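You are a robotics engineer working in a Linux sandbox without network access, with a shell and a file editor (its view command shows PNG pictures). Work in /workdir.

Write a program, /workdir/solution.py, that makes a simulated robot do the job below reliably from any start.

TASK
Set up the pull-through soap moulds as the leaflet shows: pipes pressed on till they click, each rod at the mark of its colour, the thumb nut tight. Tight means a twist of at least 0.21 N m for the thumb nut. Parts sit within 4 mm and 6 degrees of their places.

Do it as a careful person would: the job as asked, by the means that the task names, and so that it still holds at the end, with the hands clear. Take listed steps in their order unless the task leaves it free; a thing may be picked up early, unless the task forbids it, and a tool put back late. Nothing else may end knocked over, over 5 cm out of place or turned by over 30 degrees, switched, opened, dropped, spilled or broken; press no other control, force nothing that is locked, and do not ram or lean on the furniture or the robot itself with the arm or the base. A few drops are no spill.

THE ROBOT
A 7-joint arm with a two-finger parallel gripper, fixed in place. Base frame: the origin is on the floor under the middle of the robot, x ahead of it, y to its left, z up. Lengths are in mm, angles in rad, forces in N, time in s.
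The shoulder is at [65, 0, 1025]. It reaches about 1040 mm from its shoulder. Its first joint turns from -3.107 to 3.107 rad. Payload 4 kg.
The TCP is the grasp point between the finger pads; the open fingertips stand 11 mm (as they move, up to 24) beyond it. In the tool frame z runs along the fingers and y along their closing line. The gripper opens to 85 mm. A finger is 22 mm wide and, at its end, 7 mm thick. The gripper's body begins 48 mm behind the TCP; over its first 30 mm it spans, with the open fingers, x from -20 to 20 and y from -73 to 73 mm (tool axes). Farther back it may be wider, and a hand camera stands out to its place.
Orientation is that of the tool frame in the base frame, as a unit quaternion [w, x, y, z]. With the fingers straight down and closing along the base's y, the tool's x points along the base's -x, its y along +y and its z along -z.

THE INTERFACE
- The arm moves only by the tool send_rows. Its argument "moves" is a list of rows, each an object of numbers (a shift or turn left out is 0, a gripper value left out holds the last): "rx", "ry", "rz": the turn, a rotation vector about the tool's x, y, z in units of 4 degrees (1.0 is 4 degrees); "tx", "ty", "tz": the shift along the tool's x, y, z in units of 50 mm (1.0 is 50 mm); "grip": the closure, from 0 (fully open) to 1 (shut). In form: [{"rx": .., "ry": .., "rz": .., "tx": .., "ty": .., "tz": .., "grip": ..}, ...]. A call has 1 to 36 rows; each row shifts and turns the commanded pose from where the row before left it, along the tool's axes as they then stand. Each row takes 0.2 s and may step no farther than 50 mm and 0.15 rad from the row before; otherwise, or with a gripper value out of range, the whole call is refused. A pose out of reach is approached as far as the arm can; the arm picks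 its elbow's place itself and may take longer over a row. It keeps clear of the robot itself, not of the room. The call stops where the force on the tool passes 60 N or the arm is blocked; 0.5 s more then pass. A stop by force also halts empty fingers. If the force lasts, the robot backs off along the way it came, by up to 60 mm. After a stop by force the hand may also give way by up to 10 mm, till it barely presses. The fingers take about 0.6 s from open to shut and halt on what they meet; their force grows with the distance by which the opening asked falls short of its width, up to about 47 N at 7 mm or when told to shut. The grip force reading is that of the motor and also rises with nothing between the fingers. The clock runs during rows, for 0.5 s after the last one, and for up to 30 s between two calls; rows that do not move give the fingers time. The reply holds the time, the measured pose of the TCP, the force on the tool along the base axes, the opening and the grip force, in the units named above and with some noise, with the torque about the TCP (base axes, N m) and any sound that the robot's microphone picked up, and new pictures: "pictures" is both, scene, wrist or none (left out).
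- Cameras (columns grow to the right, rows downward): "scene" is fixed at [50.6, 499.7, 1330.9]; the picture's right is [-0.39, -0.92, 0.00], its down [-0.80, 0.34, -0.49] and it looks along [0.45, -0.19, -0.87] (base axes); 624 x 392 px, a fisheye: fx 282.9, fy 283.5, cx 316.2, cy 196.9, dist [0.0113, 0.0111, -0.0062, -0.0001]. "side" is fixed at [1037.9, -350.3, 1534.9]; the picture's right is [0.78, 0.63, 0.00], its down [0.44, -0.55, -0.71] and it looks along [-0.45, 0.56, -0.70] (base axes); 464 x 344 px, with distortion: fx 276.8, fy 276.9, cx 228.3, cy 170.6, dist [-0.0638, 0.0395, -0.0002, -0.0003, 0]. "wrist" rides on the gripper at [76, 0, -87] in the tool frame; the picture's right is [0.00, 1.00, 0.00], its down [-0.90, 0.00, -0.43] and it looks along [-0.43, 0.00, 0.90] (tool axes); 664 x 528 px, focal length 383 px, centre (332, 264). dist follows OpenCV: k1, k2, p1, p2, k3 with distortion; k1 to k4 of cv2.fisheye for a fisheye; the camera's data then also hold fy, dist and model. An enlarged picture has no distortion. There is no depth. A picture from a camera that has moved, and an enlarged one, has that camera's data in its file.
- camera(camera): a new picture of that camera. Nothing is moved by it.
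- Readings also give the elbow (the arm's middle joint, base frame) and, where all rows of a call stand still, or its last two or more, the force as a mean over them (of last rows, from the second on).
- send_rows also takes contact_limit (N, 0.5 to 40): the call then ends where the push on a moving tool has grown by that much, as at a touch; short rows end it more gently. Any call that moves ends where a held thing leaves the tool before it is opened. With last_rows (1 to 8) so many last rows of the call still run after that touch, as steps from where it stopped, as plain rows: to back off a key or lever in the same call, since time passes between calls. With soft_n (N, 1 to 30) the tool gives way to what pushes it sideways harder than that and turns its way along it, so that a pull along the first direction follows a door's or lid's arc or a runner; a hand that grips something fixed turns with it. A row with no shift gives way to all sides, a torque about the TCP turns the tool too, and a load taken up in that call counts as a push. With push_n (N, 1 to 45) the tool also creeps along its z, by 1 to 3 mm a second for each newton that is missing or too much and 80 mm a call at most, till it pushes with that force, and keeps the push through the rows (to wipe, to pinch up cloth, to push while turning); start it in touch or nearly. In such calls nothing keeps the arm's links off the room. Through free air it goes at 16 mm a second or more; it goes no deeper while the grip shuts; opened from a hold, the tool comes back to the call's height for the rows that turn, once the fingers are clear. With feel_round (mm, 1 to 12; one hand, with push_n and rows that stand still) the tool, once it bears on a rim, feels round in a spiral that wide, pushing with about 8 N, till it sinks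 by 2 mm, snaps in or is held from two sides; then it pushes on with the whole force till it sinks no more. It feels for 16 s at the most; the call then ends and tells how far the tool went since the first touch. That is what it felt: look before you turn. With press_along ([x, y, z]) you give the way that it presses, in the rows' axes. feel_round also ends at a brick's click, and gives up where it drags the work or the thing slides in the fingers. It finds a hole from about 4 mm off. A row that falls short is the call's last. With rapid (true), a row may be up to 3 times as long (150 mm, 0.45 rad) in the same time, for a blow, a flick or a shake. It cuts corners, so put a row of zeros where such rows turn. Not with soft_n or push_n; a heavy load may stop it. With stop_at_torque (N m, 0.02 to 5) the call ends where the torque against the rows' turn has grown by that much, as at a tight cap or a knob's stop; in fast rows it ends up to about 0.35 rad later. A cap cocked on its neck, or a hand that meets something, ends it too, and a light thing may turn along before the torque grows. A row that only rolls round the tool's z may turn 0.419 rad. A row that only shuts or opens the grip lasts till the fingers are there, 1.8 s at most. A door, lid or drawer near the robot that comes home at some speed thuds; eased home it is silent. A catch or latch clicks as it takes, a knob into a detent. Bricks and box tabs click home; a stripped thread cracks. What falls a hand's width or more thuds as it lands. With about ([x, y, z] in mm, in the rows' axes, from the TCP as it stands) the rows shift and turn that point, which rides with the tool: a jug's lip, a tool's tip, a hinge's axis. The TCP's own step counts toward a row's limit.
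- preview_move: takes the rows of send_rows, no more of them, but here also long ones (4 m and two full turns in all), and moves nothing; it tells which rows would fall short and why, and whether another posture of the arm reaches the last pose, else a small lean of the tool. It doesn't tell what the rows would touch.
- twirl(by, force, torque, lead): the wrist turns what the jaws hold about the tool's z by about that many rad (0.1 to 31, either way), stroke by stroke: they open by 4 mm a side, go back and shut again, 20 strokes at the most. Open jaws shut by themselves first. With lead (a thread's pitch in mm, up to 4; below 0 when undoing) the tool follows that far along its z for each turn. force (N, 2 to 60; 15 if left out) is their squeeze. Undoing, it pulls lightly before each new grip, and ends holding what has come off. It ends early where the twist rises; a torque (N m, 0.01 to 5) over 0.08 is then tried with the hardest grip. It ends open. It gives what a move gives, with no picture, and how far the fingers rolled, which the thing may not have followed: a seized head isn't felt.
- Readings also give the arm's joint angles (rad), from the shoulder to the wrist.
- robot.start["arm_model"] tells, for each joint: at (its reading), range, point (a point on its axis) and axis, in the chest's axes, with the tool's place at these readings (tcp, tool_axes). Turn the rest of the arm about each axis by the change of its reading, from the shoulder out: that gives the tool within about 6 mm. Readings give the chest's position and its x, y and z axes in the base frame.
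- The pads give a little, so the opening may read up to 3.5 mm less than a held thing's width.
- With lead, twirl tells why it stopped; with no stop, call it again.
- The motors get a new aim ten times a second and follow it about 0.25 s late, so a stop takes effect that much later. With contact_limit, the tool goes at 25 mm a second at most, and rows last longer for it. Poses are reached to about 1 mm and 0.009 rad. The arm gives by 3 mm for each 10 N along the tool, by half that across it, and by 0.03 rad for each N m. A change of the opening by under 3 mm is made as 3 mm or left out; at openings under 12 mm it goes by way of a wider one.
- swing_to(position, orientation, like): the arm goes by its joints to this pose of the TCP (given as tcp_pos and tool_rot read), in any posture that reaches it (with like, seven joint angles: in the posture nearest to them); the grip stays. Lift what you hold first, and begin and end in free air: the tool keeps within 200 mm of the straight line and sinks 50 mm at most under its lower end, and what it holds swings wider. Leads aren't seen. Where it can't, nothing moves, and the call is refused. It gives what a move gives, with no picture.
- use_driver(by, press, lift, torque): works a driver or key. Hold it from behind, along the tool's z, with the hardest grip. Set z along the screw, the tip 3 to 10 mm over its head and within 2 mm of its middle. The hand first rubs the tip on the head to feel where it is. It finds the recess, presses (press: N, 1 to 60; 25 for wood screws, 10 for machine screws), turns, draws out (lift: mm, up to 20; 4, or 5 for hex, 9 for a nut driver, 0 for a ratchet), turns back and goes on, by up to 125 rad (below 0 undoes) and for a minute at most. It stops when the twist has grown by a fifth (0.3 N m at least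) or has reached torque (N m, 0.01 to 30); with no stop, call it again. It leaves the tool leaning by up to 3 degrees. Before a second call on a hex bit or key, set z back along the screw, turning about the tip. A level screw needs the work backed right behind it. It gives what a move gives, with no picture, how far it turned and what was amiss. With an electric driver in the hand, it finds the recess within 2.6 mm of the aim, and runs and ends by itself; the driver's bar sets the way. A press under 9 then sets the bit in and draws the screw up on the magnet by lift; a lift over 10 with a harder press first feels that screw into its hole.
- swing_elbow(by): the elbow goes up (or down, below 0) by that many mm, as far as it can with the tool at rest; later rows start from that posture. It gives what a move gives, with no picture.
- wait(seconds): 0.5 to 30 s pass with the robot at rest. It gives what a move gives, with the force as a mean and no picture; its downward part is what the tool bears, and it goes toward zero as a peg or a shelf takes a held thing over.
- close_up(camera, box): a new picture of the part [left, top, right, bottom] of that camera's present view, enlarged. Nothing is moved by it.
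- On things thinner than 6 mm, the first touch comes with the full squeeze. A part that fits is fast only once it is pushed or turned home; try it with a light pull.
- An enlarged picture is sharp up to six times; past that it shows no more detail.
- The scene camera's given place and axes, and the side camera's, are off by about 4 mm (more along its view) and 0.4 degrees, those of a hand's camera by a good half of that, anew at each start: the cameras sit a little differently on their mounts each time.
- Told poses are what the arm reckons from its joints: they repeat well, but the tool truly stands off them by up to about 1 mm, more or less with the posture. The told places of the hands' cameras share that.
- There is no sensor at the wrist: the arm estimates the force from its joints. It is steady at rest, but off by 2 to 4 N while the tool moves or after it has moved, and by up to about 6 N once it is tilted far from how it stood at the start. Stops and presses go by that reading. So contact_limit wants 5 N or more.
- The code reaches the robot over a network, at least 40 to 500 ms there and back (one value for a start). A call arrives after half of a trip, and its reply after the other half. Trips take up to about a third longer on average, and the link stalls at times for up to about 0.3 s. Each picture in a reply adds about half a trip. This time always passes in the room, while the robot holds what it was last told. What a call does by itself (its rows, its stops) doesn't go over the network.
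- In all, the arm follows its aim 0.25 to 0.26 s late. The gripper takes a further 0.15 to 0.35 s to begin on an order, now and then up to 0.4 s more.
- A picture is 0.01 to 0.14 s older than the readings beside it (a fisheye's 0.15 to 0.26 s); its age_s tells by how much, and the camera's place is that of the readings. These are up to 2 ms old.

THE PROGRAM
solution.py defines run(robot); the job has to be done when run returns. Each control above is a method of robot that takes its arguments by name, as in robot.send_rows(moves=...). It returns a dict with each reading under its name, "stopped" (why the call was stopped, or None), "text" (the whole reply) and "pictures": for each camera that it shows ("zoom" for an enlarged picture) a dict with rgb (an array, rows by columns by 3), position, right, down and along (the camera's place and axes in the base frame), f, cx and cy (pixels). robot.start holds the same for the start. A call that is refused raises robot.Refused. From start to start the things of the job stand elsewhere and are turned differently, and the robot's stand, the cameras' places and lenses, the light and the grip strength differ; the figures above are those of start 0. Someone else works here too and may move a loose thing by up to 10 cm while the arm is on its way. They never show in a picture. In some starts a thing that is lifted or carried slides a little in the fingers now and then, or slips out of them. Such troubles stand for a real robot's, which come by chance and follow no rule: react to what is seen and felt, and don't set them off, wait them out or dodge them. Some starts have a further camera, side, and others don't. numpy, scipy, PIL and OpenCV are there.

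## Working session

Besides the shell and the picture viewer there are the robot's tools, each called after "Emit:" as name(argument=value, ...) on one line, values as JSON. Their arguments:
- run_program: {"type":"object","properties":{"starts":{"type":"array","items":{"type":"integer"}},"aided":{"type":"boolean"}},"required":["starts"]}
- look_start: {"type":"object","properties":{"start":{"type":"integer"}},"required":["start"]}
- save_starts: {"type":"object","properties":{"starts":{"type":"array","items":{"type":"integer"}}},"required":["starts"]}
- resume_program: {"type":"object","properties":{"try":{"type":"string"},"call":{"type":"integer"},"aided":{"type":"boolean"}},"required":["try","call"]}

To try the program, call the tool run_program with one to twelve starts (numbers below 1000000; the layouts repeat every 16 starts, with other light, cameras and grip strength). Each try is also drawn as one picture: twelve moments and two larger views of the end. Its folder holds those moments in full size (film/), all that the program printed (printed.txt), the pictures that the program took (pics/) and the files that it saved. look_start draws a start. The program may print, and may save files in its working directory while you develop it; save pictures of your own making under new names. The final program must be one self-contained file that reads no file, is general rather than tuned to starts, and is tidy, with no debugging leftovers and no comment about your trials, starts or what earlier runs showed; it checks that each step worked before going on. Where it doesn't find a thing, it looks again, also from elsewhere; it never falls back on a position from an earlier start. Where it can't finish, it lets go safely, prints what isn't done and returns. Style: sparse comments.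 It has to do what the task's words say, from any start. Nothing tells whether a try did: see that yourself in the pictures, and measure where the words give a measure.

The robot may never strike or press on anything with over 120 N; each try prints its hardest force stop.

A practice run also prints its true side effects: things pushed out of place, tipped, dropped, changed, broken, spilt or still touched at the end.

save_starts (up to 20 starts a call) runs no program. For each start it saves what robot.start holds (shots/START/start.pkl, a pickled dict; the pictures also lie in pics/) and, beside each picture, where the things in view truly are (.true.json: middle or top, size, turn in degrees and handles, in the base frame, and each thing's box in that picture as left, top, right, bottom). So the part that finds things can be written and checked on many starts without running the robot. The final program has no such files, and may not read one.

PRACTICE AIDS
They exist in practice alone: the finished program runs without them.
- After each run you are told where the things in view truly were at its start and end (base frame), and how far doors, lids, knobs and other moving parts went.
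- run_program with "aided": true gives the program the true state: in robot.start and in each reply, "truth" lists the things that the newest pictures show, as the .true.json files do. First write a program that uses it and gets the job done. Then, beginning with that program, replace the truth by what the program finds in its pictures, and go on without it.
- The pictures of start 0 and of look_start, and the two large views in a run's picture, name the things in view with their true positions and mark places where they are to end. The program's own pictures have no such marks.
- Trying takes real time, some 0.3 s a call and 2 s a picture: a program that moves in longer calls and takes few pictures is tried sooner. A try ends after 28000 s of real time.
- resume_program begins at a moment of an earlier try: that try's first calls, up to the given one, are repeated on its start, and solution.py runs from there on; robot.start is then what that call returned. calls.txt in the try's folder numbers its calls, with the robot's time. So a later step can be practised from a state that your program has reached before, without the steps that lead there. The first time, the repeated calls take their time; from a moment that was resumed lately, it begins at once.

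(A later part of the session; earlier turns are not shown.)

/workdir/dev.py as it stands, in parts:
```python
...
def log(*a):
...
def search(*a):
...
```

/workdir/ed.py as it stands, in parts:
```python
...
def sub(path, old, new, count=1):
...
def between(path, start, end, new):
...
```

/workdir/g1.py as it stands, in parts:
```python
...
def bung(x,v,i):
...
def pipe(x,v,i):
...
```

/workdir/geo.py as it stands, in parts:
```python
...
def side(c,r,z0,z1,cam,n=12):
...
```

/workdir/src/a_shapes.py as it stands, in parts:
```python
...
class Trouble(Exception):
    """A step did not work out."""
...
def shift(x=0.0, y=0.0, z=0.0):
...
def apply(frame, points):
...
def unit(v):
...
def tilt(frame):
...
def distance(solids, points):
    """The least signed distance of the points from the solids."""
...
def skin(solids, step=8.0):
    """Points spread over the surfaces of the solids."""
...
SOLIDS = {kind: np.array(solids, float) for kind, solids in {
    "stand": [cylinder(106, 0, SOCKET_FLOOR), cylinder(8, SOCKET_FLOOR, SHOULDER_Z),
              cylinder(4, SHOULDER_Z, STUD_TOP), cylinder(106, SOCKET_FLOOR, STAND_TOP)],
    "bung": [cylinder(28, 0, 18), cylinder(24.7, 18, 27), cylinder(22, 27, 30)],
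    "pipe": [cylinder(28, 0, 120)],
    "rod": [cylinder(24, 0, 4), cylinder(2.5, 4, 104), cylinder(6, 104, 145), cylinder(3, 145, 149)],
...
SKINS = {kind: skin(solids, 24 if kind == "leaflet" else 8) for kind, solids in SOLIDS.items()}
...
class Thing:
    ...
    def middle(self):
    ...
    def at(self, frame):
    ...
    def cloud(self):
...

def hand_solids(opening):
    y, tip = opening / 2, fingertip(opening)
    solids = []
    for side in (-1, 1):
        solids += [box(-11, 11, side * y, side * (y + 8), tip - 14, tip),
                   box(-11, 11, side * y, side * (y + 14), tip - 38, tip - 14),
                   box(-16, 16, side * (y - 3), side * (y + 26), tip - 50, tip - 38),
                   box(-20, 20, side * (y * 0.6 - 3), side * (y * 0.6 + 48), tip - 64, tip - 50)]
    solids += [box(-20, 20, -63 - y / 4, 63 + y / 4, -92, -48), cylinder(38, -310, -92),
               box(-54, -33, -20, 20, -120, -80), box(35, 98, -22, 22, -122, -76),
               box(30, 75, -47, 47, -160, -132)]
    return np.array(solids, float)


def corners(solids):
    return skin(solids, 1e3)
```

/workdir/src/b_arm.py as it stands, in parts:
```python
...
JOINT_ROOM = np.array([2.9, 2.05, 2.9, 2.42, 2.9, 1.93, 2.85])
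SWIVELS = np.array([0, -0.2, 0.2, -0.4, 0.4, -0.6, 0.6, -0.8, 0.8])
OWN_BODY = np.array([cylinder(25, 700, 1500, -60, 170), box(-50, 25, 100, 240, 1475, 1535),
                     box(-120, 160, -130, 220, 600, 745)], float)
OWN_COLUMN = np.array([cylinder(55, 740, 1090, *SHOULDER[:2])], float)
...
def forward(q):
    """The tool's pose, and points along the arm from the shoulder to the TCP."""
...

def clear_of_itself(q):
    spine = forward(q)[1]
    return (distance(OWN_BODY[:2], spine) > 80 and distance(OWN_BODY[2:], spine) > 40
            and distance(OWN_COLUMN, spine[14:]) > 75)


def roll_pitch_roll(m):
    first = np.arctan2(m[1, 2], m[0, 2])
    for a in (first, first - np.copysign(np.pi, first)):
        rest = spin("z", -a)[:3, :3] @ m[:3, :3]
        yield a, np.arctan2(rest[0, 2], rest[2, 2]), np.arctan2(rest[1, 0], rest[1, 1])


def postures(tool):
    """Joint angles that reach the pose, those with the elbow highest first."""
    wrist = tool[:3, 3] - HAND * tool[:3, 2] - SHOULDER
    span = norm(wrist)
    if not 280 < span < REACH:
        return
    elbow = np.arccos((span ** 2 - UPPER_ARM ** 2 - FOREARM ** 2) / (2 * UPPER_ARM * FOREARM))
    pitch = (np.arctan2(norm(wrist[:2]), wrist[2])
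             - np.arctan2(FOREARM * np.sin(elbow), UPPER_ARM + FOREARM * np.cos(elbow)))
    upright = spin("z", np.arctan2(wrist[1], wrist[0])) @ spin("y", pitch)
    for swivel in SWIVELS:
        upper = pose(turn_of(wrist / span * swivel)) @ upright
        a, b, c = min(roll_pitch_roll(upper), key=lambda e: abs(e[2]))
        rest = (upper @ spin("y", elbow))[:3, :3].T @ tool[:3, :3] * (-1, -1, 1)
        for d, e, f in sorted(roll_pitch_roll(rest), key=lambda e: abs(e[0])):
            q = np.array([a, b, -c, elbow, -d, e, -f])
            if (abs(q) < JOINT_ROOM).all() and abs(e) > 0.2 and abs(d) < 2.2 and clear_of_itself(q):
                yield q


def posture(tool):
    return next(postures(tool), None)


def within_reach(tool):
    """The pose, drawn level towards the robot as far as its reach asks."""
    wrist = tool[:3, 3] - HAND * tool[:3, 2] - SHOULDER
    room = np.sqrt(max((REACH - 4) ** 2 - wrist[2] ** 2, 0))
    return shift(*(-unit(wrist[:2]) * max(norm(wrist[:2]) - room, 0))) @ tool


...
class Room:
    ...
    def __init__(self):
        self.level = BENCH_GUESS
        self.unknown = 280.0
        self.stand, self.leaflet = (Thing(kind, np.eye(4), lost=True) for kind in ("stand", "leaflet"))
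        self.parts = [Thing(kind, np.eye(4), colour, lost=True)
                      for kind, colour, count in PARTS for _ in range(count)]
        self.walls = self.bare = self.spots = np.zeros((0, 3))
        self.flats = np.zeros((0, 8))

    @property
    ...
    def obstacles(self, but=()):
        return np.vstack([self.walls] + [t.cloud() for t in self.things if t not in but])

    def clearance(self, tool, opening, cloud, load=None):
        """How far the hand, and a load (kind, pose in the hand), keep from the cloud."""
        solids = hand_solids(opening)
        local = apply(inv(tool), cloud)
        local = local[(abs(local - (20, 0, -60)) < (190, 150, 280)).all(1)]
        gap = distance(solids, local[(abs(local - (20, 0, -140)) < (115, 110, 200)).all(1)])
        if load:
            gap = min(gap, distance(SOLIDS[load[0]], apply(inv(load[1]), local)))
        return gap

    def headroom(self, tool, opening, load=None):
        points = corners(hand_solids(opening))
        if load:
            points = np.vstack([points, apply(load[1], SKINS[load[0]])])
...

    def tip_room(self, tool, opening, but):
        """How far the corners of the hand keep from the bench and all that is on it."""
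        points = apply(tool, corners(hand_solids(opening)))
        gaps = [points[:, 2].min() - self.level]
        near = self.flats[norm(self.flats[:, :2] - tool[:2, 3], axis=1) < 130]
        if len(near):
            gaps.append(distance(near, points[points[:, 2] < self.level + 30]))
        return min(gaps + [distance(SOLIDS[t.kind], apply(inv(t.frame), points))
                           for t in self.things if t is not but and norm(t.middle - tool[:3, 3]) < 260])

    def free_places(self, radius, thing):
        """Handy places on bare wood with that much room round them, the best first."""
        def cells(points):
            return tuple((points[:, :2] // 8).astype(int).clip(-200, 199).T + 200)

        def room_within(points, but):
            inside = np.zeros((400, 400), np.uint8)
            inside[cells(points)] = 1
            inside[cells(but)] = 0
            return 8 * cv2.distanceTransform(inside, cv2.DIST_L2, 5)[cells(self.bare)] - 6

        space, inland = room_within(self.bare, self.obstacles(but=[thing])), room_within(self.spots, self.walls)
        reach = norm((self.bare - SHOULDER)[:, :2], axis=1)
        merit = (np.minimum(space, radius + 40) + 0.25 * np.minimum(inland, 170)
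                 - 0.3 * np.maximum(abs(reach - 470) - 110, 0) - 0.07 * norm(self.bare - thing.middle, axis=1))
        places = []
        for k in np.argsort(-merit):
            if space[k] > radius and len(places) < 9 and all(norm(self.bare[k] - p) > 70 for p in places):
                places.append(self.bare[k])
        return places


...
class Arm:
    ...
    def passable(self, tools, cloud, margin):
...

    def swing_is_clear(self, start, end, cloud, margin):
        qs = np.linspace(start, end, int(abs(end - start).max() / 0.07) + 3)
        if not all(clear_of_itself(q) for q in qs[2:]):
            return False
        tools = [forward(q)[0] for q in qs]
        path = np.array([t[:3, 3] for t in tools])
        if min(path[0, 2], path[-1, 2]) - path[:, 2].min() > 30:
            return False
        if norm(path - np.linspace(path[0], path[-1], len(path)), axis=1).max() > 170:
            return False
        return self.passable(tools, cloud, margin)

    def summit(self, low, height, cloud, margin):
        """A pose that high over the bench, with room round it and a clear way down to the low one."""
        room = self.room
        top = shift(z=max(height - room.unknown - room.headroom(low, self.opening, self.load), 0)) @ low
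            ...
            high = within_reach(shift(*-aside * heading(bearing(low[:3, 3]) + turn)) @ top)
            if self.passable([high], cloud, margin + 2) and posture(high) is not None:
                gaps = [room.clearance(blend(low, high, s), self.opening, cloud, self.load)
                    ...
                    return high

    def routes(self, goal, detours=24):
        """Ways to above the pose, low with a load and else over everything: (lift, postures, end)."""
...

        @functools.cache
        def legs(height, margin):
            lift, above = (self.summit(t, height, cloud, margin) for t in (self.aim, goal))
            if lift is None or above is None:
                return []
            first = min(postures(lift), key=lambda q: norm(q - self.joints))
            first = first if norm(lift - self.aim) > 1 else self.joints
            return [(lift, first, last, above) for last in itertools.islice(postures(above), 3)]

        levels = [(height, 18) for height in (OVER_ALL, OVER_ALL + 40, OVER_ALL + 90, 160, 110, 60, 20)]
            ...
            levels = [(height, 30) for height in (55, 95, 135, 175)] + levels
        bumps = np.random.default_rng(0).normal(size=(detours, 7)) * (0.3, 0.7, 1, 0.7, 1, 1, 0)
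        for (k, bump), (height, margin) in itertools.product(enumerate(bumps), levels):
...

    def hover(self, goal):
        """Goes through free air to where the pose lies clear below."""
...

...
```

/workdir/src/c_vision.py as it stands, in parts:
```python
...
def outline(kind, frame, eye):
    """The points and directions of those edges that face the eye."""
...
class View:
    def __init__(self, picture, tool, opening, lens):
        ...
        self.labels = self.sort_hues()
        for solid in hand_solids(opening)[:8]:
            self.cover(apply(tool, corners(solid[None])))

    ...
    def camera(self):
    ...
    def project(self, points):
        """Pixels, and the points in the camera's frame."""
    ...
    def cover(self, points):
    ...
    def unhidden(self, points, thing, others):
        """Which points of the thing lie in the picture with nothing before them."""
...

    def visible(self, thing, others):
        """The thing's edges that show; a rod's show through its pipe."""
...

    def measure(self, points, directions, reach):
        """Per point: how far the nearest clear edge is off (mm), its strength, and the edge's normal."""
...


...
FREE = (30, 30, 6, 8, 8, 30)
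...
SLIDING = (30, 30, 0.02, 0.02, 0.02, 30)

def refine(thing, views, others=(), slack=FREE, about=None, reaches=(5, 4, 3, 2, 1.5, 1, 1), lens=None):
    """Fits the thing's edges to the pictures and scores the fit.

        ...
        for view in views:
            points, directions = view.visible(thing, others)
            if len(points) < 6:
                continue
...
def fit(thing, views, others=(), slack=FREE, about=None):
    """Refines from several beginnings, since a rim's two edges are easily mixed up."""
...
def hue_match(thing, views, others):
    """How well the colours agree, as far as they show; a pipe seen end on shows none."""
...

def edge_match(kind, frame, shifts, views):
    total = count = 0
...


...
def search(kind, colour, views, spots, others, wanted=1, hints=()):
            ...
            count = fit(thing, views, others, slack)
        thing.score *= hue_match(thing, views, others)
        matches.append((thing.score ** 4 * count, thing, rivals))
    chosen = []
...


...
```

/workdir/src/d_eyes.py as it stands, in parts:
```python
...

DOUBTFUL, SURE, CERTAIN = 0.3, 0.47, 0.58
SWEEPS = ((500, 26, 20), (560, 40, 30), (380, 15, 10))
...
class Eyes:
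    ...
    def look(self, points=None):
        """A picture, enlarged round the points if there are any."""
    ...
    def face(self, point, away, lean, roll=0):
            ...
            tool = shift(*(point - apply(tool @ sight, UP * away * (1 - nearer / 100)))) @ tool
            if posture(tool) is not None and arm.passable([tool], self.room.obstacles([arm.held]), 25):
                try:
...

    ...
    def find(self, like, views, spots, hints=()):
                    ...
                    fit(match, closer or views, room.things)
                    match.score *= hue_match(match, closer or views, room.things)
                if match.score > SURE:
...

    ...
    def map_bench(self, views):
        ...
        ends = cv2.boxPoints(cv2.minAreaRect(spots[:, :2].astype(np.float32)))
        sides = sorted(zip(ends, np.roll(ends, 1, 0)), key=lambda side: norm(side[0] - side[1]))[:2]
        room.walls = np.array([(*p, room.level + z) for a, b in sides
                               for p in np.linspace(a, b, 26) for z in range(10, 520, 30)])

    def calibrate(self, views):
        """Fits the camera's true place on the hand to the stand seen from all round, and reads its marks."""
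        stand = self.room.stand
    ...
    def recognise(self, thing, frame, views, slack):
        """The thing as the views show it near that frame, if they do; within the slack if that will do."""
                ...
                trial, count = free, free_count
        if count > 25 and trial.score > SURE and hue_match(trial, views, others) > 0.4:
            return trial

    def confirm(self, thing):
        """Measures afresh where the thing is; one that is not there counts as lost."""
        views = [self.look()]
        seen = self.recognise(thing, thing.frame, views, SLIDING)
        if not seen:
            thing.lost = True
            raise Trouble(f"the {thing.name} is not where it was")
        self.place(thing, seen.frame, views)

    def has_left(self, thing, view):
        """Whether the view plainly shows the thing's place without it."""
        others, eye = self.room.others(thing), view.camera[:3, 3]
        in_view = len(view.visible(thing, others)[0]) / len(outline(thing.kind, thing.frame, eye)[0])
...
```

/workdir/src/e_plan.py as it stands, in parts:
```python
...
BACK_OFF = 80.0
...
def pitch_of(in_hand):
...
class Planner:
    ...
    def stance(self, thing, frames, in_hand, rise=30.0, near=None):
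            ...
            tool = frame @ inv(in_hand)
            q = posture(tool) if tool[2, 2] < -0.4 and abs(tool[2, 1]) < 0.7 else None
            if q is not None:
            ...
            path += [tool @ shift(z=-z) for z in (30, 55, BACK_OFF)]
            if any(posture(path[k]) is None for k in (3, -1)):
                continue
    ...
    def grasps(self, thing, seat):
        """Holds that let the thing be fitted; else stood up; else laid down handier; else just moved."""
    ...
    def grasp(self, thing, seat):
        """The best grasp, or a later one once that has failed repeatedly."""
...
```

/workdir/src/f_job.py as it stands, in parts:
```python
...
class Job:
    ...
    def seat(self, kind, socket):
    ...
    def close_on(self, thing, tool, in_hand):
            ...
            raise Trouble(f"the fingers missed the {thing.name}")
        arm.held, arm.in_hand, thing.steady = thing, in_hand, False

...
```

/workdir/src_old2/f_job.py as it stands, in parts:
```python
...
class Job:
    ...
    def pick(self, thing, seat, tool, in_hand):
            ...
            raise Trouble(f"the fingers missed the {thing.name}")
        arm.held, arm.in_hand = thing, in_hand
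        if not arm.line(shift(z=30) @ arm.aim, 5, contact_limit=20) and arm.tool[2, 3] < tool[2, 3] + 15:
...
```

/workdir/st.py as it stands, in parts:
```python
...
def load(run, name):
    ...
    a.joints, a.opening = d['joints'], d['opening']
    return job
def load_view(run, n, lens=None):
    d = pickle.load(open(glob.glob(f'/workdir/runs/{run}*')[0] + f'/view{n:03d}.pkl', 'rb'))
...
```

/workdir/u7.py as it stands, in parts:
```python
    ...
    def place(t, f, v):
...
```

```bash
cd /workdir && cat > u8.py <<'E'
from st import *
job = load('023_start30', 130); arm, room = job.arm, job.room
for t in room.parts: print(t.name, t.middle, round(tilt(t.frame)), t.fitted, t.lost, t.failures)
E
python3 u8.py; grep -n "search bung" runs/023_start30/log.txt | head -3 | cut -c1-400; python3 sv.py 023_start30 3 0.6 50 51 52 53 54 55
```

```text
yoke [ 333.09 -406.75  765.62] 0 () False 0
bung [461.18 -38.24 774.46] 0 ('bung', 0) False 0
bung [ 424.6  -134.7   761.79] 8 () True 0
bung [ 426.83 -132.65  774.46] 0 ('bung', 1) False 0
brown rod [ 467.92 -654.18  756.32] 97 () False 0
pink rod [ 491.48 -432.74  824.18] 0 () False 0
green rod [ 475.51 -327.8   823.54] 0 () False 0
nut [ 303.89 -526.29  759.06] 0 () False 0
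pipe [498.27 265.01 776.96] 89 () False 0
pipe [311.28 258.25 776.23] 90 () False 0
pipe [403.24 228.12 808.78] 0 () False 0
8:  67.0 search bung  v0-7 [<bung [499.3 183.  764.6] t0.3 s0.80 err[0.3 1.  1.6] T0> <bung [462.8 -40.  773.2] t8.9 s0.56 err[211.8   1.   18.2] T0> <bung [ 427.4 -135.5  773.9] t8.5 s0.54 err[176.4 -94.5  18.9] T0>]
11: 118.8 search bung  v0-19 [<bung [250.9 -40.8 755.1] t1.5 s0.80 err[-0.1  0.2  0.1] T0>]
56: 252.3 search bung  [v36 v37 v38] [<bung [ 427.2 -133.1  757.5] t3.8 s0.54 err[-33.8 -93.1 -16.5] T1>]
```

View /workdir/v/a.png

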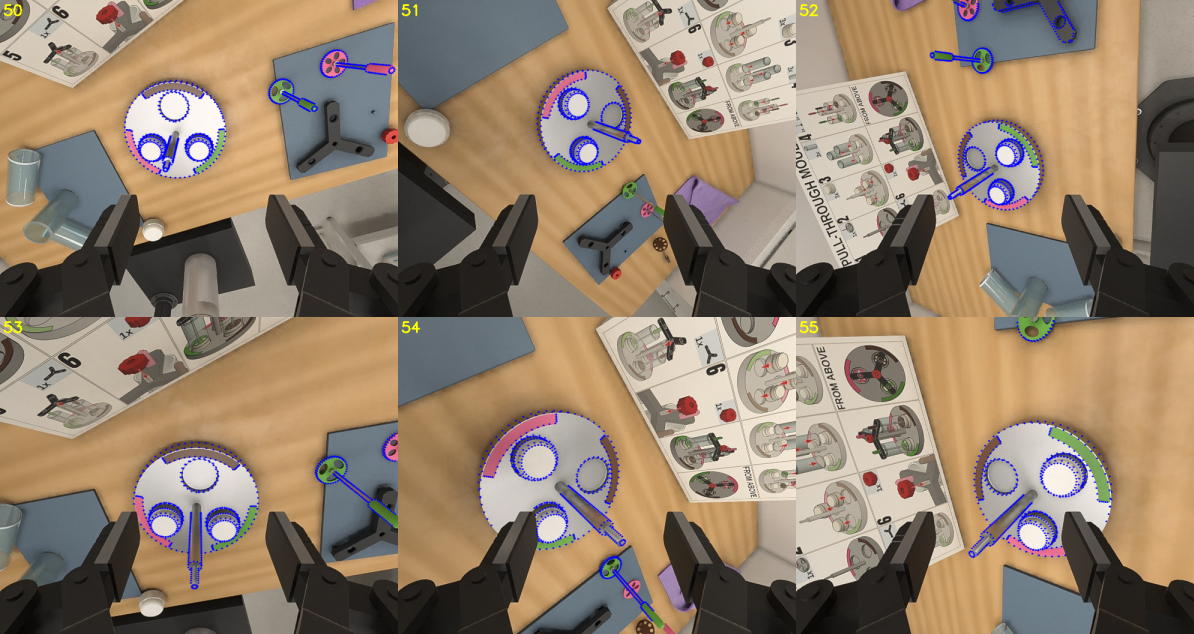

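```bash
cd /workdir && cat > u9.py <<'E'
from st import *
from scipy.spatial import cKDTree
def fresh(thing, views, others, stand):
    sup = cnt = 0
    for v in views:
        p, d = v.visible(thing, others)
        if len(p) < 6: continue
        sp, sd = v.visible(stand, [])
        sp = np.vstack([sp + k * sd for k in np.arange(-4, 4.1, 1)])
        px, local = v.project(p)
        keep = cKDTree(v.project(sp)[0]).query(px)[0] * local[:, 2] / v.focal > 1.6
        off, s, _, local = v.measure(p, d, 1)
        noise = np.hypot(0.3, 0.5 * local[:, 2] / v.focal)
        sup += (s / (1 + (off / noise / 1.5) ** 4))[keep].sum(); cnt += keep.sum()
    return sup / (cnt + 10)
def go(run, state, nums):
    job = load(run, state); room = job.room
    views = [load_view(run, n, job.eyes.lens)[0] for n in nums]
    out = []
    for k in range(3):
        others = [t for t in room.things if t.kind != 'bung']
        best = None
        for dz in (0, -6):
          for slack in (FREE,):
            t = Thing('bung', shift(z=dz) @ job.seat('bung', k)); fit(t, views, others, slack)
            if best is None or t.score > best.score: best = t
        t = best
        out.append(f"{'B' if any(p.fitted == ('bung', k) for p in room.parts) else '-'} {t.score:.2f} h{hue_match(t, views, others):.2f} f{fresh(t, views, others, room.stand):.2f} z{t.middle[2]:.0f} t{tilt(t.frame):.0f}")
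    print(run, nums[0], ' | '.join(out))
go('023_start30', 130, [50, 51, 52]); go('023_start30', 130, [53, 54, 55])
import re
for d in sorted(glob.glob('runs/02[23]_start*')):
    run = d[5:]; L = open(d + '/log.txt').read()
    first = int(re.search(r"== \('bung', 0\) call (\d+)", L).group(1))
    m = re.search(r"search bung  v0-(\d+)", L); n = int(m.group(1))
    go(run, first, list(range(0, n + 1)))
    m = re.search(r"check_seat \[<bung.*\[bung 1\]\] -> None v(\d+)\n.*call (\d+)", L)
    go(run, int(m.group(2)), [int(m.group(1))])
E
time python3 u9.py
```

```text
023_start30 50 B 0.74 h1.00 f0.76 z774 t2 | B 0.74 h1.00 f0.76 z773 t1 | - 0.48 h1.00 f0.29 z758 t2
023_start30 53 B 0.75 h1.00 f0.81 z774 t2 | B 0.71 h1.00 f0.77 z774 t2 | - 0.46 h1.00 f0.24 z761 t4
022_start16 0 - 0.51 h1.00 f0.43 z766 t3 | - 0.47 h0.97 f0.27 z766 t1 | - 0.50 h1.00 f0.25 z762 t5
022_start16 30 B 0.76 h1.00 f0.78 z776 t1 | B 0.84 h1.00 f0.78 z777 t1 | - 0.45 h0.75 f0.16 z769 t3
022_start20 0 - 0.46 h0.95 f0.35 z772 t8 | - 0.54 h0.95 f0.42 z773 t6 | - 0.60 h0.86 f0.50 z771 t8
022_start20 35 B 0.75 h1.00 f0.74 z776 t1 | B 0.78 h1.00 f0.73 z777 t2 | - 0.53 h1.00 f0.16 z766 t5
022_start21 0 - 0.50 h1.00 f0.30 z758 t4 | - 0.46 h1.00 f0.32 z764 t8 | - 0.43 h0.97 f0.31 z769 t11
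022_start21 35 B 0.72 h1.00 f0.74 z776 t1 | B 0.82 h1.00 f0.76 z777 t1 | - 0.50 h1.00 f0.08 z766 t4
022_start22 0 - 0.48 h1.00 f0.39 z763 t3 | - 0.51 h1.00 f0.39 z761 t5 | - 0.47 h0.97 f0.22 z765 t6
022_start22 53 B 0.76 h1.00 f0.75 z775 t2 | B 0.75 h1.00 f0.68 z777 t2 | - 0.39 h1.00 f0.10 z773 t10
022_start23 0 - 0.48 h0.82 f0.19 z775 t1 | - 0.47 h1.00 f0.24 z766 t16 | - 0.47 h0.97 f0.27 z761 t3
022_start23 28 B 0.74 h1.00 f0.71 z774 t3 | B 0.76 h1.00 f0.70 z774 t1 | - 0.45 h1.00 f0.12 z769 t7
022_start24 0 - 0.48 h0.97 f0.24 z763 t8 | - 0.49 h1.00 f0.34 z773 t10 | - 0.45 h0.95 f0.28 z764 t2
022_start24 42 B 0.69 h1.00 f0.66 z775 t1 | B 0.74 h1.00 f0.55 z774 t1 | - 0.39 h0.88 f0.21 z772 t3
023_start19 0 - 0.48 h1.00 f0.32 z759 t5 | - 0.48 h1.00 f0.25 z760 t2 | - 0.46 h1.00 f0.32 z761 t1
023_start19 39 B 0.73 h1.00 f0.75 z776 t1 | B 0.71 h1.00 f0.64 z777 t1 | - 0.49 h1.00 f0.12 z767 t6
023_start25 0 - 0.46 h0.86 f0.27 z773 t6 | - 0.45 h1.00 f0.18 z772 t8 | - 0.49 h1.00 f0.36 z759 t4
023_start25 50 B 0.66 h1.00 f0.63 z776 t2 | B 0.67 h1.00 f0.55 z777 t2 | - 0.48 h1.00 f0.14 z771 t5
023_start26 0 - 0.46 h0.97 f0.23 z765 t3 | - 0.48 h1.00 f0.24 z764 t6 | - 0.44 h0.97 f0.21 z764 t2
023_start26 34 B 0.74 h1.00 f0.75 z776 t2 | B 0.76 h1.00 f0.65 z776 t2 | - 0.49 h1.00 f0.13 z766 t6
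023_start27 0 - 0.41 h0.88 f0.29 z759 t2 | - 0.44 h0.97 f0.34 z762 t4 | - 0.45 h0.95 f0.33 z762 t5
023_start27 48 B 0.72 h1.00 f0.73 z775 t1 | B 0.79 h1.00 f0.72 z777 t1 | - 0.48 h1.00 f0.09 z770 t7
023_start28 0 - 0.42 h0.97 f0.29 z763 t3 | - 0.41 h0.95 f0.21 z763 t4 | - 0.43 h1.00 f0.18 z774 t1
023_start28 28 B 0.70 h1.00 f0.67 z774 t1 | B 0.69 h1.00 f0.60 z777 t3 | - 0.40 h0.88 f0.15 z772 t7
023_start29 0 - 0.59 h1.00 f0.33 z777 t3 | - 0.53 h1.00 f0.30 z764 t1 | - 0.56 h1.00 f0.37 z778 t3
023_start29 35 B 0.71 h1.00 f0.71 z774 t1 | B 0.75 h1.00 f0.67 z775 t1 | - 0.45 h1.00 f0.17 z765 t6
023_start30 0 - 0.51 h1.00 f0.42 z773 t8 | - 0.53 h1.00 f0.41 z777 t6 | - 0.50 h0.97 f0.36 z771 t10
023_start30 49 B 0.71 h1.00 f0.66 z776 t1 | B 0.78 h1.00 f0.74 z777 t1 | - 0.47 h0.88 f0.14 z777 t11
023_start31 0 - 0.51 h1.00 f0.23 z774 t1 | - 0.49 h0.89 f0.29 z771 t6 | - 0.46 h1.00 f0.39 z761 t5
023_start31 56 B 0.74 h1.00 f0.73 z774 t1 | B 0.79 h1.00 f0.71 z775 t1 | - 0.47 h0.88 f0.22 z766 t10
real	0m54.336s
user	0m53.429s
sys	0m0.844s
```

```bash
cd /workdir && rm -rf src_old3 && cp -r src src_old3 && cat ed.py && cat > e1.py <<'E'
from ed import *
import re
# --- walls as planes, whole arm checked
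between(B, "def clear_of_itself(q):", "def roll_pitch_roll(m):", '''def pieces(start, end):
    """Postures that cut a swing into pieces which keep near their straight lines, as the robot demands."""
    path = np.array([forward(q)[0][:3, 3] for q in np.linspace(start, end, 9)])
    sag = min(path[0, 2], path[-1, 2]) - path[:, 2].min()
    if sag < 30 and norm(path - np.linspace(path[0], path[-1], 9), axis=1).max() < 170:
        return [end]
    half = (start + end) / 2
    return pieces(start, half) + pieces(half, end)


def detour(first, last, number):
    """Postures to pass: none at first, then with the arm more and more drawn up, then scattered ones too."""
    share = (0, 0.2, 0.45, 1)[min(number, 3)] if number < 4 else number % 3 / 2
    stops = np.array([first, last])
    stops[:, 1:4] += share * (DRAWN_UP - stops[:, 1:4])
    if number > 3:
        stops += np.random.default_rng(number).normal(size=7) * (0.15, 0.3, 0.4, 0.3, 0.4, 0.4, 0)
    return [first, *stops, last] if number else [first, last]


''')
sub(B, "(0, 0.2, 0.45, 1)[min(number, 3)] if", "(0, 0.2, 0.45, 1)[number] if")
sub(B, "SWIVELS = ", "DRAWN_UP = np.array([0.0, 0.0, 1.3])\nSWIVELS = ")
sub(B, " and abs(d) < 2.2 and clear_of_itself(q):", " and abs(d) < 2.2:")
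between(B, "def posture(tool):", "def within_reach", "")
sub(B, "        self.walls = self.bare = self.spots = np.zeros((0, 3))\n", "        self.bare = self.spots = np.zeros((0, 3))\n        self.walls = np.zeros((0, 3))  # inward normal and offset\n")
sub(B, '''        return np.vstack([self.walls] + [t.cloud() for t in self.things if t not in but])
''', '''        return np.vstack([np.zeros((0, 3))] + [t.cloud() for t in self.things if t not in but])

    def wall_room(self, points):
        return (points[:, :2] @ self.walls[:, :2].T - self.walls[:, 2]).min(initial=np.inf)

    def allows(self, q):
        """Whether the arm keeps clear of the robot itself and of the walls."""
        spine = forward(q)[1]
        return (distance(OWN_BODY[:2], spine) > 80 and distance(OWN_BODY[2:], spine) > 40
                and distance(OWN_COLUMN, spine[14:]) > 75 and self.wall_room(spine[:19]) > 65)

    def postures(self, tool):
        return filter(self.allows, postures(tool))

    def posture(self, tool):
        return next(self.postures(tool), None)
''')
between(B, "    def clearance(self, tool", "    def tip_room", '''    def clearance(self, tool, opening, cloud, load=None):
        """How far the hand, and a load (kind, pose in the hand), keep from the cloud and the walls."""
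        local = apply(inv(tool), cloud)
        local = local[(abs(local - (20, 0, -60)) < (190, 150, 280)).all(1)]
        gap = distance(hand_solids(opening), local[(abs(local - (20, 0, -140)) < (115, 110, 200)).all(1)])
        if load:
            gap = min(gap, distance(SOLIDS[load[0]], apply(inv(load[1]), local)))
        return min(gap, self.wall_room(hand_points(tool, opening, load)))

    def headroom(self, tool, opening, load=None):
        return hand_points(tool, opening, load)[:, 2].min() - self.level - self.unknown

''')
sub(B, "points = apply(tool, corners(hand_solids(opening)))\n        gaps", "points = hand_points(tool, opening)\n        gaps")
sub(A, "def hand_solids(opening):", "@functools.cache\ndef hand_solids(opening):")
sub(A, '''def corners(solids):
    return skin(solids, 1e3)
''', '''@functools.cache
def hand_corners(opening):
    return [skin(solid[None], 1e3) for solid in hand_solids(opening)]


def hand_points(tool, opening, load=None):
    """The corners of the hand, and the skin of a load (kind, pose in the hand)."""
    return apply(tool, np.vstack(hand_corners(opening) + ([apply(load[1], SKINS[load[0]])] if load else [])))
''')
sub(C, '''        for solid in hand_solids(opening)[:8]:
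            self.cover(apply(tool, corners(solid[None])))''', '''        for corners in hand_corners(opening)[:8]:
            self.cover(apply(tool, corners))''')
sub(B, '''        def room_within(points, but):
            inside = np.zeros((400, 400), np.uint8)
            inside[cells(points)] = 1
            inside[cells(but)] = 0''', '''        def room_within(points, but=np.zeros((0, 3))):
            inside = np.zeros((400, 400), np.uint8)
            inside[cells(points)] = 1
            inside[cells(but)] = 0''')
sub(B, "room_within(self.spots, self.walls)", "room_within(self.spots)")
between(B, "    def swing_is_clear", "    def summit", '''    def swing_is_clear(self, start, end, cloud, margin):
        qs = np.linspace(start, end, int(abs(end - start).max() / 0.07) + 3)
        return ((abs(end) < JOINT_ROOM).all() and all(self.room.allows(q) for q in qs[2:])
                and self.passable((forward(q)[0] for q in qs), cloud, margin))

''')
sub(B, "margin + 2) and posture(high) is not None", "margin + 2) and room.posture(high) is not None")
sub(B, "def routes(self, goal, detours=24):", "def routes(self, goal):")
sub(B, "first = min(postures(lift), key", "first = min(self.room.postures(lift), key")
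sub(B, "itertools.islice(postures(above), 3)", "itertools.islice(self.room.postures(above), 3)")
between(B, "        bumps = np.random", "    def hover", '''        for number, (height, margin) in itertools.product(range(18), levels):
            for lift, first, last, above in legs(height, margin):
                swings = list(itertools.pairwise(detour(first, last, number)))
                if all(self.swing_is_clear(*ends, cloud, margin) for ends in swings):
                    yield lift, np.array([q for ends in swings for q in pieces(*ends)]), above

''')
sub(D, "if posture(tool) is not None and arm.passable", "if self.room.posture(tool) is not None and arm.passable")
between(D, "        sides = sorted(zip(ends", "    def calibrate", '''        sides = sorted(zip(ends, np.roll(ends, 1, 0)), key=lambda side: norm(side[0] - side[1]))[:2]
        middles = np.mean(sides, 1)
        inward = unit(middles[::-1] - middles)
        room.walls = np.c_[inward, (inward * middles).sum(1)]

''')
sub(E, "q = posture(tool) if", "q = room.posture(tool) if")
sub(E, "if any(posture(path[k])", "if any(room.posture(path[k])")
# --- empty sockets, sunken matches
between(C, "    def visible(self", "    def measure", '''    def visible(self, thing, others, unlike=None):
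        """The thing's edges that show, but for those that look like edges of another; a rod's show through its pipe."""
        if thing.kind == "rod":
            others = [t for t in others if t.kind != "pipe" or norm((t.middle - thing.middle)[:2]) > 20]
        points, directions = outline(thing.kind, thing.frame, self.camera[:3, 3])
        keep = self.unhidden(points, thing, others)
        if unlike:
            rims, along = outline(unlike.kind, unlike.frame, self.camera[:3, 3])
            rims = self.project(np.vstack([rims + k * along for k in range(-4, 5)]))[0]
            pixels, local = self.project(points)
            keep &= norm(pixels[:, None] - rims, axis=2).min(1) * local[:, 2] / self.focal > 1.6
        return points[keep], directions[keep]

''')
sub(C, "reaches=(5, 4, 3, 2, 1.5, 1, 1), lens=None):", "reaches=(5, 4, 3, 2, 1.5, 1, 1), lens=None, unlike=None):")
sub(C, "points, directions = view.visible(thing, others)\n            if len", "points, directions = view.visible(thing, others, unlike)\n            if len")
sub(C, "def edge_match(", '''def merit_of(thing, views, others):
    """The score of a fitted thing with its colours weighed in; an empty socket's edges don't make a bung."""
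    trial = thing.at(thing.frame)
    trial.score = thing.score
    for stand in others:
        if (thing.kind, stand.kind) == ("bung", "stand") and norm(thing.middle - stand.middle) < 90:
            refine(trial, views, others, reaches=(1,), unlike=stand)
    return trial.score * hue_match(thing, views, others)


def edge_match(''')
sub(C, '''        thing.score *= hue_match(thing, views, others)
        matches.append((thing.score ** 4 * count, thing, rivals))''', '''        thing.score = merit_of(thing, views, others)
        sunken = slack is FREE and thing.cloud()[:, 2].min() < spots[:, 2].min(initial=np.inf) - 5
        matches.append((thing.score ** 4 * count / (3 if sunken else 1), thing, rivals))''')
sub(D, "match.score *= hue_match(match, closer or views, room.things)", "match.score = merit_of(match, closer or views, room.things)")
sub(D, "if count > 25 and trial.score > SURE and hue_match(trial, views, others) > 0.4:", "if count > 25 and trial.score > (SURE if hue_match(trial, views, others) > 0.4 else PLAIN):")
sub(D, "DOUBTFUL, SURE, CERTAIN = 0.3, 0.47, 0.58", "DOUBTFUL, SURE, CERTAIN, PLAIN = 0.3, 0.47, 0.58, 0.66")
between(D, "    def confirm(self", "    def has_left", '''    def confirm(self, thing):
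        """Measures afresh where the thing is. One that doesn't show counts as lost, unless just found there."""
        views = [self.look()]
        seen = self.recognise(thing, thing.frame, views, SLIDING)
        trusted, thing.steady = thing.steady, False
        if seen:
            self.place(thing, seen.frame, views)
        elif not trusted:
            thing.lost = True
            raise Trouble(f"the {thing.name} is not where it was")

''')
sub(F, "arm.held, arm.in_hand, thing.steady = thing, in_hand, False", "arm.held, arm.in_hand = thing, in_hand")
E
python3 e1.py && python3 -V && grep -n "corners(\|posture(\|postures(\|walls" src/*.py dev.py lab.py u6.py u7.py | cut -c1-150
```

```text
A, B, C, D, E, F = ['/workdir/src/' + n for n in ('a_shapes.py', 'b_arm.py', 'c_vision.py', 'd_eyes.py', 'e_plan.py', 'f_job.py')]
def sub(path, old, new, count=1):
    s = open(path).read()
    assert s.count(old) >= 1, (path, old)
    open(path, 'w').write(s.replace(old, new, count))
def between(path, start, end, new):
    s = open(path).read()
    a = s.index(start); b = s.index(end, a) if end else len(s)
    open(path, 'w').write(s[:a] + new + s[b:])
Python 3.13.15
src/a_shapes.py:234:def hand_corners(opening):
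src/a_shapes.py:240:    return apply(tool, np.vstack(hand_corners(opening) + ([apply(load[1], SKINS[load[0]])] if load else [])))
src/b_arm.py:61:def postures(tool):
src/b_arm.py:109:        self.walls = np.zeros((0, 3))  # inward normal and offset
src/b_arm.py:124:        return (points[:, :2] @ self.walls[:, :2].T - self.walls[:, 2]).min(initial=np.inf)
src/b_arm.py:127:        """Whether the arm keeps clear of the robot itself and of the walls."""
src/b_arm.py:132:    def postures(self, tool):
src/b_arm.py:133:        return filter(self.allows, postures(tool))
src/b_arm.py:135:    def posture(self, tool):
src/b_arm.py:136:        return next(self.postures(tool), None)
src/b_arm.py:139:        """How far the hand, and a load (kind, pose in the hand), keep from the cloud and the walls."""
src/b_arm.py:285:            if self.passable([high], cloud, margin + 2) and room.posture(high) is not None:
src/b_arm.py:300:            first = min(self.room.postures(lift), key=lambda q: norm(q - self.joints))
src/b_arm.py:302:            return [(lift, first, last, above) for last in itertools.islice(self.room.postures(above), 3)]
src/c_vision.py:143:        for corners in hand_corners(opening)[:8]:
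src/d_eyes.py:50:            if self.room.posture(tool) is not None and arm.passable([tool], self.room.obstacles([arm.held]), 25):
src/d_eyes.py:146:        room.walls = np.c_[inward, (inward * middles).sum(1)]
src/e_plan.py:77:            q = room.posture(tool) if tool[2, 2] < -0.4 and abs(tool[2, 1]) < 0.7 else None
src/e_plan.py:87:            if any(room.posture(path[k]) is None for k in (3, -1)):
u6.py:9:        if route is None: out.append('NOROUTE'); a.joints = posture(tool)
u6.py:13:            a.joints = min(postures(tool), key=lambda q: norm(q - stops[-1]), default=stops[-1])
u6.py:20:        a.joints = min(postures(a.aim), key=lambda q: norm(q - a.joints))
u6.py:23:        a.joints = min(postures(a.aim), key=lambda q: norm(q - a.joints))
```

```bash
cd /workdir && python3 - <<'E'
s=open('st.py').read()
s=s.replace("    return job\n","""    if len(r.walls) > 2:
        m = r.walls.reshape(2, -1, 3).mean(1)[:, :2]; n = unit(m[::-1] - m); r.walls = np.c_[n, (n * m).sum(1)]
    return job
""")
open('st.py','w').write(s)
s=open('u6.py').read().replace(' posture(',' a.room.posture(').replace('(postures(','(a.room.postures(')
open('u6.py','w').write(s)
E
cat u6.py u7.py; cat > u8.py <<'E'
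from st import *
import time
job = load('023_start27', 368); arm, room = job.arm, job.room
rod = [t for t in room.parts if t.name=='brown rod'][0]
tool, ih = job.planner.grasp(rod, job.seat('rod',0))
t=time.time()
for r in itertools.islice(arm.routes(tool @ shift(z=-BACK_OFF)), 2): print(r[1], np.array([forward(q)[0][:3,3] for q in r[1]]), time.time()-t)
job = load('023_start31', 198); arm, room = job.arm, job.room
print(room.walls)
b = [t for t in room.parts if t.name=='bung' and not t.fitted][0]
for tool, ih in itertools.islice(job.planner.grasps(b, job.seat('bung',2)), 4): print(pitch_of(ih), room.wall_room(forward(room.posture(tool))[1]), room.wall_room(forward(room.posture(tool@shift(z=-80)))[1]))
E
python3 u8.py
```

```text
from st import *
import time
def dry(run, name, verbose=True):
    j = load(run, name); r, a, p = j.room, j.arm, j.planner
    out = []
    def move(tool):
        t0 = time.process_time()
        route = next(a.routes(tool), None)
        if route is None: out.append('NOROUTE'); a.joints = a.room.posture(tool)
        else:
            lift, stops, above = route
            if a.held: out.append('^%d/%d%s' % (r.headroom(lift, a.opening, a.load), r.headroom(above, a.opening, a.load), '*' * (len(stops) - 1)))
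            a.joints = min(a.room.postures(tool), key=lambda q: norm(q - stops[-1]), default=stops[-1])
        a.aim = tool
    def pick(thing, tool, in_hand):
        a.opening = 85; move(tool @ shift(z=-BACK_OFF)); w = width_in(thing.kind, in_hand)
        cost = p.stance(thing, [tool @ in_hand], in_hand)
        out.append(f'{thing.name}:p{pitch_of(in_hand):.0f}{"s" * (w == 5)}(c{cost[0]:.1f})')
        a.held, a.in_hand, a.opening, a.aim = thing, in_hand, w, shift(z=30) @ tool; thing.frame = a.aim @ in_hand
        a.joints = min(a.room.postures(a.aim), key=lambda q: norm(q - a.joints))
    def leave(tool, frame):
        a.held.frame = frame; a.held = None; a.opening += PLAY; a.aim = tool @ shift(z=-BACK_OFF)
        a.joints = min(a.room.postures(a.aim), key=lambda q: norm(q - a.joints))
    def set_down():
        rest = p.at_rest(a.held, a.in_hand, False) or p.at_rest(a.held, a.in_hand, True)
        if not rest: raise GivenUp('no rest')
        move(shift(z=30) @ rest[1]); out.append('down@%d,%d' % tuple(rest[0][:2, 3]) + 'L' * int(tilt(rest[0]) > 45)); leave(rest[1], rest[0])
    def insert(slot, tool):
        move(shift(z=SEATS[slot[0]][2] + 25) @ tool); t = a.held; t.fitted = slot; leave(tool, tool @ a.in_hand); out.append('OK|')
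    j.pick, j.set_down, j.insert, j.seek_lost = pick, set_down, insert, lambda w: False
    for t in r.parts:
        if t.lost: out.append('LOST ' + t.name)
    t0 = time.process_time()
    try:
        for _ in range(60):
            if not j.undone(): break
            j.advance(j.undone()[0])
        else: out.append('LOOP')
    except (Trouble, GivenUp, IndexError) as e: out.append('FAIL ' + str(e))
    print(run, 'cpu %.0f' % (time.process_time() - t0), ' '.join(out), flush=True)
if __name__ == '__main__':
    for run in sys.argv[1:]:
        d = glob.glob(f'runs/{run}*')[0]
        dry(run, min(int(f.split('_')[-1][:-4]) for f in glob.glob(d + '/state_*.pkl')))
from st import *
from u5 import views_of
import time
def truth_err(t, T):
    T = T['things'] if isinstance(T, dict) else T
    c = apply(t.frame, UP * LENGTHS[t.kind] / 2)
    T = [x for x in T if t.kind in x['name'] and t.colour in x['name'] and 'board' not in x['name'] and (t.kind != 'pipe' or x['name'] == 'clear pipe')]
    x = min(T, key=lambda x: norm(c - x['centre']))
    return norm(c - x['centre']), x['tilt']
if __name__ == '__main__':
  for run in sys.argv[1:]:
    d = glob.glob(f'runs/{run}*')[0]
    j = load(run, min(int(f.split('_')[-1][:-4]) for f in glob.glob(d + '/state_*.pkl'))); r = j.room
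    vs = views_of(j, run, range(7))
    T = [x for n in range(7) for x in (lambda T: T['things'] if isinstance(T, dict) else T)(load_view(run, n)[1]['truth'])]
    for t in r.parts: t.lost = True
    j.eyes.look_round = lambda *a: []
    out = []; pl = j.eyes.place
    def place(t, f, v):
        pl(t, f, v)
    _s = search
    t0 = time.process_time()
    import st
    def s2(*a):
        res = _s(*a)
        for m in res: e, tt = truth_err(m, T); out.append(f'{m.name} s{m.score:.2f} e{e:.0f} t{tilt(m.frame):.0f}/{tt}')
        return res
    st.search = s2
    for part in {t.name: t for t in r.parts}.values(): j.eyes.find(part, vs, r.spots)
    st.search = _s
    print(run, 'cpu %.0f' % (time.process_time() - t0), '; '.join(out), flush=True)
[[-0.64  0.    0.    1.3   2.08 -1.53  2.15]
 [-0.43  0.    0.    1.3   1.04 -0.05  1.04]
 [-0.23  0.    0.    1.3   0.    1.43 -0.07]
 [-0.23  0.78 -0.    0.92  0.    1.43 -0.07]] [[ 505.79    5.36 1387.67]
 [ 608.69 -239.8  1619.97]
 [ 474.44  -96.78 1245.75]
 [ 652.42 -138.35  970.65]] 0.340789794921875
[[-0.64  0.    0.    1.3   2.08 -1.53  2.15]
 [-0.38  0.    0.    1.3   0.95 -0.04  1.09]
 [-0.12  0.    0.    1.3  -0.19  1.44  0.03]
 [-0.12  0.79  0.26  0.92 -0.19  1.44  0.03]] [[ 505.79    5.36 1387.67]
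 [ 619.89 -212.15 1620.3 ]
 [ 485.26    4.46 1249.7 ]
 [ 652.42 -138.35  970.65]] 0.38455629348754883
[[  -0.   -1. -584.]
 [   0.    1. -744.]]
59.999999999999986 88.54655961936834 73.74305335978733
59.999999999999986 88.54655961936834 73.74305335978733
59.999999999999986 87.4362966498997 72.63279039031869
59.999999999999986 87.4362966498997 72.63279039031869
```

```bash
cd /workdir && (python3 u6.py 022_start16 022_start20 022_start21 022_start22 022_start23 022_start24 020_start17 > o1.txt 2>&1 & python3 u6.py 023_start19 023_start25 023_start26 023_start27 023_start28 023_start29 023_start30 023_start31 020_start18 > o2.txt 2>&1; wait); cat o1.txt o2.txt | sed -E 's/\^[0-9]+\/[0-9]+//g; s/ +/ /g' | cut -c1-620
```

```text
022_start16 cpu 5 bung:p0(c0.0) OK| bung:p0(c0.1) OK| bung:p0(c0.2) OK| pipe:p0(c0.1) OK| pipe:p55(c3.1) * down@488,208 pipe:p0(c0.1) OK| pipe:p45(c0.6) down@488,208 pipe:p0(c0.1) OK| pink rod:p10(c0.1) OK| green rod:p10(c0.1) OK| brown rod:p97s(c2.4) down@526,176L brown rod:p52s(c1.1) * down@496,208 brown rod:p0(c0.1) OK| yoke:p0(c0.1) OK| nut:p0(c0.1) OK|
022_start20 cpu 6 green rod:p52s(c3.7) down@568,-192 bung:p0(c0.2) OK| bung:p0(c0.6) OK| bung:p12(c0.9) down@624,232 bung:p0(c0.1) OK| pipe:p0(c0.1) OK| pipe:p45(c0.5) down@624,232 pipe:p0(c0.1) OK| pipe:p55(c2.4) down@336,496 pipe:p0(c0.1) OK| pink rod:p0(c0.1) OK| green rod:p0(c0.1) OK| brown rod:p0(c0.1) OK| yoke:p0(c0.2) OK| nut:p0(c0.1) OK|
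022_start21 cpu 6 green rod:p52s(c2.7) down@472,272 bung:p0(c2.4) OK| bung:p0(c0.3) OK| bung:p0(c0.1) OK| pipe:p0(c0.2) OK| pipe:p8(c0.2) OK| pipe:p70(c0.1) down@322,358L pipe:p45(c2.3) * down@264,344 pipe:p0(c0.3) OK| pink rod:p10(c0.0) OK| green rod:p0(c0.1) OK| brown rod:p97s(c2.2) down@777,-62L brown rod:p52s(c0.3) ** down@688,-32 brown rod:p0(c0.1) OK| yoke:p0(c0.1) OK| nut:p0(c0.1) OK|
022_start22 cpu 5 bung:p12(c0.1) down@192,456 bung:p0(c0.2) OK| bung:p12(c0.2) down@192,456 bung:p0(c0.2) OK| bung:p0(c0.3) OK| pipe:p0(c0.3) OK| pipe:p45(c0.7) down@192,456 pipe:p0(c0.1) OK| pipe:p90(c3.3) down@236,469L pipe:p45(c1.2) ** down@192,456 pipe:p0(c0.1) OK| brown rod:p10(c0.1) OK| pink rod:p0(c0.2) OK| green rod:p0(c0.1) OK| yoke:p0(c0.1) OK| nut:p0(c0.1) OK|
022_start23 cpu 6 bung:p0(c0.7) OK| bung:p0(c0.1) OK| bung:p0(c0.0) OK| pipe:p0(c0.1) OK| pipe:p45(c0.5) down@704,128 pipe:p0(c0.1) OK| pipe:p45(c0.3) down@400,-136 pipe:p0(c0.4) OK| green rod:p0(c0.1) OK| brown rod:p97s(c1.4) down@460,-633L brown rod:p52s(c1.1) * down@464,-528 brown rod:p0(c0.2) OK| pink rod:p0(c0.1) OK| yoke:p0(c0.2) OK| nut:p0(c0.1) OK|
022_start24 cpu 6 bung:p0(c0.0) OK| bung:p135(c0.6) down@428,47L bung:p12(c0.7) down@504,72 bung:p0(c0.2) OK| bung:p24(c2.5) * down@408,48 bung:p0(c0.5) OK| pipe:p0(c0.1) OK| pipe:p45(c1.4) down@408,48 pipe:p0(c0.4) OK| pipe:p45(c0.6) down@408,48 pipe:p0(c0.4) OK| pink rod:p0(c0.2) OK| green rod:p0(c0.1) OK| brown rod:p0(c0.2) OK| yoke:p0(c0.2) OK| nut:p30(c0.2) down@360,-192 nut:p0(c0.5) OK|
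020_start17 cpu 7 green rod:p52s(c3.7) * down@584,-80 bung:p0(c0.6) OK| bung:p0(c0.2) OK| bung:p0(c0.1) OK| pipe:p0(c0.1) OK| pipe:p45(c0.4) down@624,328 pipe:p0(c0.1) OK| pipe:p45(c0.3) down@624,328 pipe:p0(c0.1) OK| green rod:p0(c0.1) OK| brown rod:p0(c0.1) OK| pink rod:p0(c0.1) OK| yoke:p0(c0.5) OK| nut:p15(c0.1) down@400,-432 nut:p0(c0.1) OK|
023_start19 cpu 5 bung:p12(c0.1) down@408,256 bung:p0(c0.2) OK| bung:p0(c0.3) OK| bung:p24(c0.3) down@408,256 bung:p0(c0.2) OK| pipe:p8(c0.1) OK| pipe:p0(c0.1) OK| pipe:p45(c0.9) down@408,256 pipe:p0(c0.2) OK| pink rod:p0(c0.3) OK| green rod:p0(c0.1) OK| brown rod:p0(c0.2) OK| yoke:p0(c0.1) OK| nut:p0(c0.0) OK|
023_start25 cpu 8 green rod:p52s(c1.8) down@632,-144 bung:p12(c0.6) down@392,-128 bung:p0(c0.5) OK| bung:p0(c0.9) OK| bung:p135(c0.2) ** down@467,446L bung:p45(c2.4) down@464,464 bung:p0(c0.1) OK| pipe:p45(c1.6) down@472,464 pipe:p0(c0.1) OK| pipe:p70(c0.1) down@381,572L pipe:p45(c0.6) down@376,504 pipe:p0(c0.1) OK| pipe:p45(c1.7) down@464,464 pipe:p0(c0.1) OK| brown rod:p97s(c1.2) down@420,-632L brown rod:p52s(c0.3) ** down@416,-520 brown rod:p0(c0.1) OK| pink rod:p10(c0.1) * OK| green rod:p0(c0.1) OK| yoke:p0(c0.2) OK| nut:p0(c0.1) OK|
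023_start26 cpu 5 bung:p0(c0.6) OK| bung:p0(c0.1) OK| bung:p0(c0.1) OK| pipe:p0(c0.1) OK| pipe:p45(c0.3) down@280,424 pipe:p0(c0.1) OK| pipe:p45(c1.5) * down@280,424 pipe:p0(c0.1) OK| green rod:p0(c0.1) OK| brown rod:p10(c0.1) OK| pink rod:p20(c0.1) OK| yoke:p0(c0.1) OK| nut:p0(c0.1) OK|
023_start27 cpu 3 green rod:p52s(c4.3) * down@608,368 bung:p180(c0.5) FAIL no rest
023_start28 cpu 5 bung:p0(c0.1) OK| bung:p0(c0.5) OK| bung:p0(c0.5) OK| pipe:p0(c0.1) OK| pipe:p45(c1.0) * down@144,664 pipe:p0(c0.2) OK| pipe:p45(c0.6) down@144,664 pipe:p0(c0.2) OK| green rod:p0(c0.1) OK| brown rod:p10(c0.2) OK| pink rod:p0(c0.2) OK| yoke:p0(c0.1) OK| nut:p15(c0.0) down@472,136 nut:p0(c0.2) OK|
023_start29 cpu 5 bung:p12(c0.6) down@568,160 bung:p0(c0.1) OK| bung:p0(c0.6) OK| bung:p0(c0.1) OK| pipe:p0(c0.1) OK| pipe:p45(c0.4) ** down@576,168 pipe:p0(c0.1) OK| pipe:p45(c0.3) down@384,520 pipe:p0(c0.1) OK| green rod:p0(c0.1) OK| brown rod:p0(c0.1) OK| pink rod:p0(c0.1) OK| yoke:p0(c0.3) OK| nut:p0(c0.1) OK|
023_start30 cpu 6 bung:p0(c0.9) OK| bung:p24(c0.6) down@336,-232 bung:p0(c0.5) OK| FAIL there is no room to take the bung
023_start31 cpu 7 bung:p12(c0.6) down@400,56 bung:p0(c0.6) OK| bung:p135(c1.3) down@424,76L bung:p12(c0.6) down@648,152 bung:p0(c0.1) OK| bung:p45(c2.4) down@400,56 bung:p0(c0.6) OK| pipe:p0(c0.1) OK| pipe:p45(c0.7) down@512,416 pipe:p0(c0.1) OK| pipe:p55(c1.4) down@384,448 pipe:p0(c0.1) OK| green rod:p0(c0.1) OK| brown rod:p10(c0.1) OK| pink rod:p10(c0.1) OK| yoke:p0(c0.2) OK| nut:p0(c0.1) OK|
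020_start18 cpu 5 bung:p0(c0.1) OK| bung:p0(c0.6) OK| bung:p0(c0.1) OK| pipe:p0(c0.1) OK| pipe:p45(c0.7) down@432,208 pipe:p0(c0.2) OK| pipe:p45(c0.4) down@432,208 pipe:p0(c0.2) OK| pink rod:p97s(c0.1) down@343,-544L pink rod:p52s(c0.8) down@392,-456 pink rod:p0(c0.1) OK| green rod:p0(c0.1) OK| brown rod:p0(c0.1) OK| yoke:p0(c0.3) OK| nut:p0(c0.1) OK|
```

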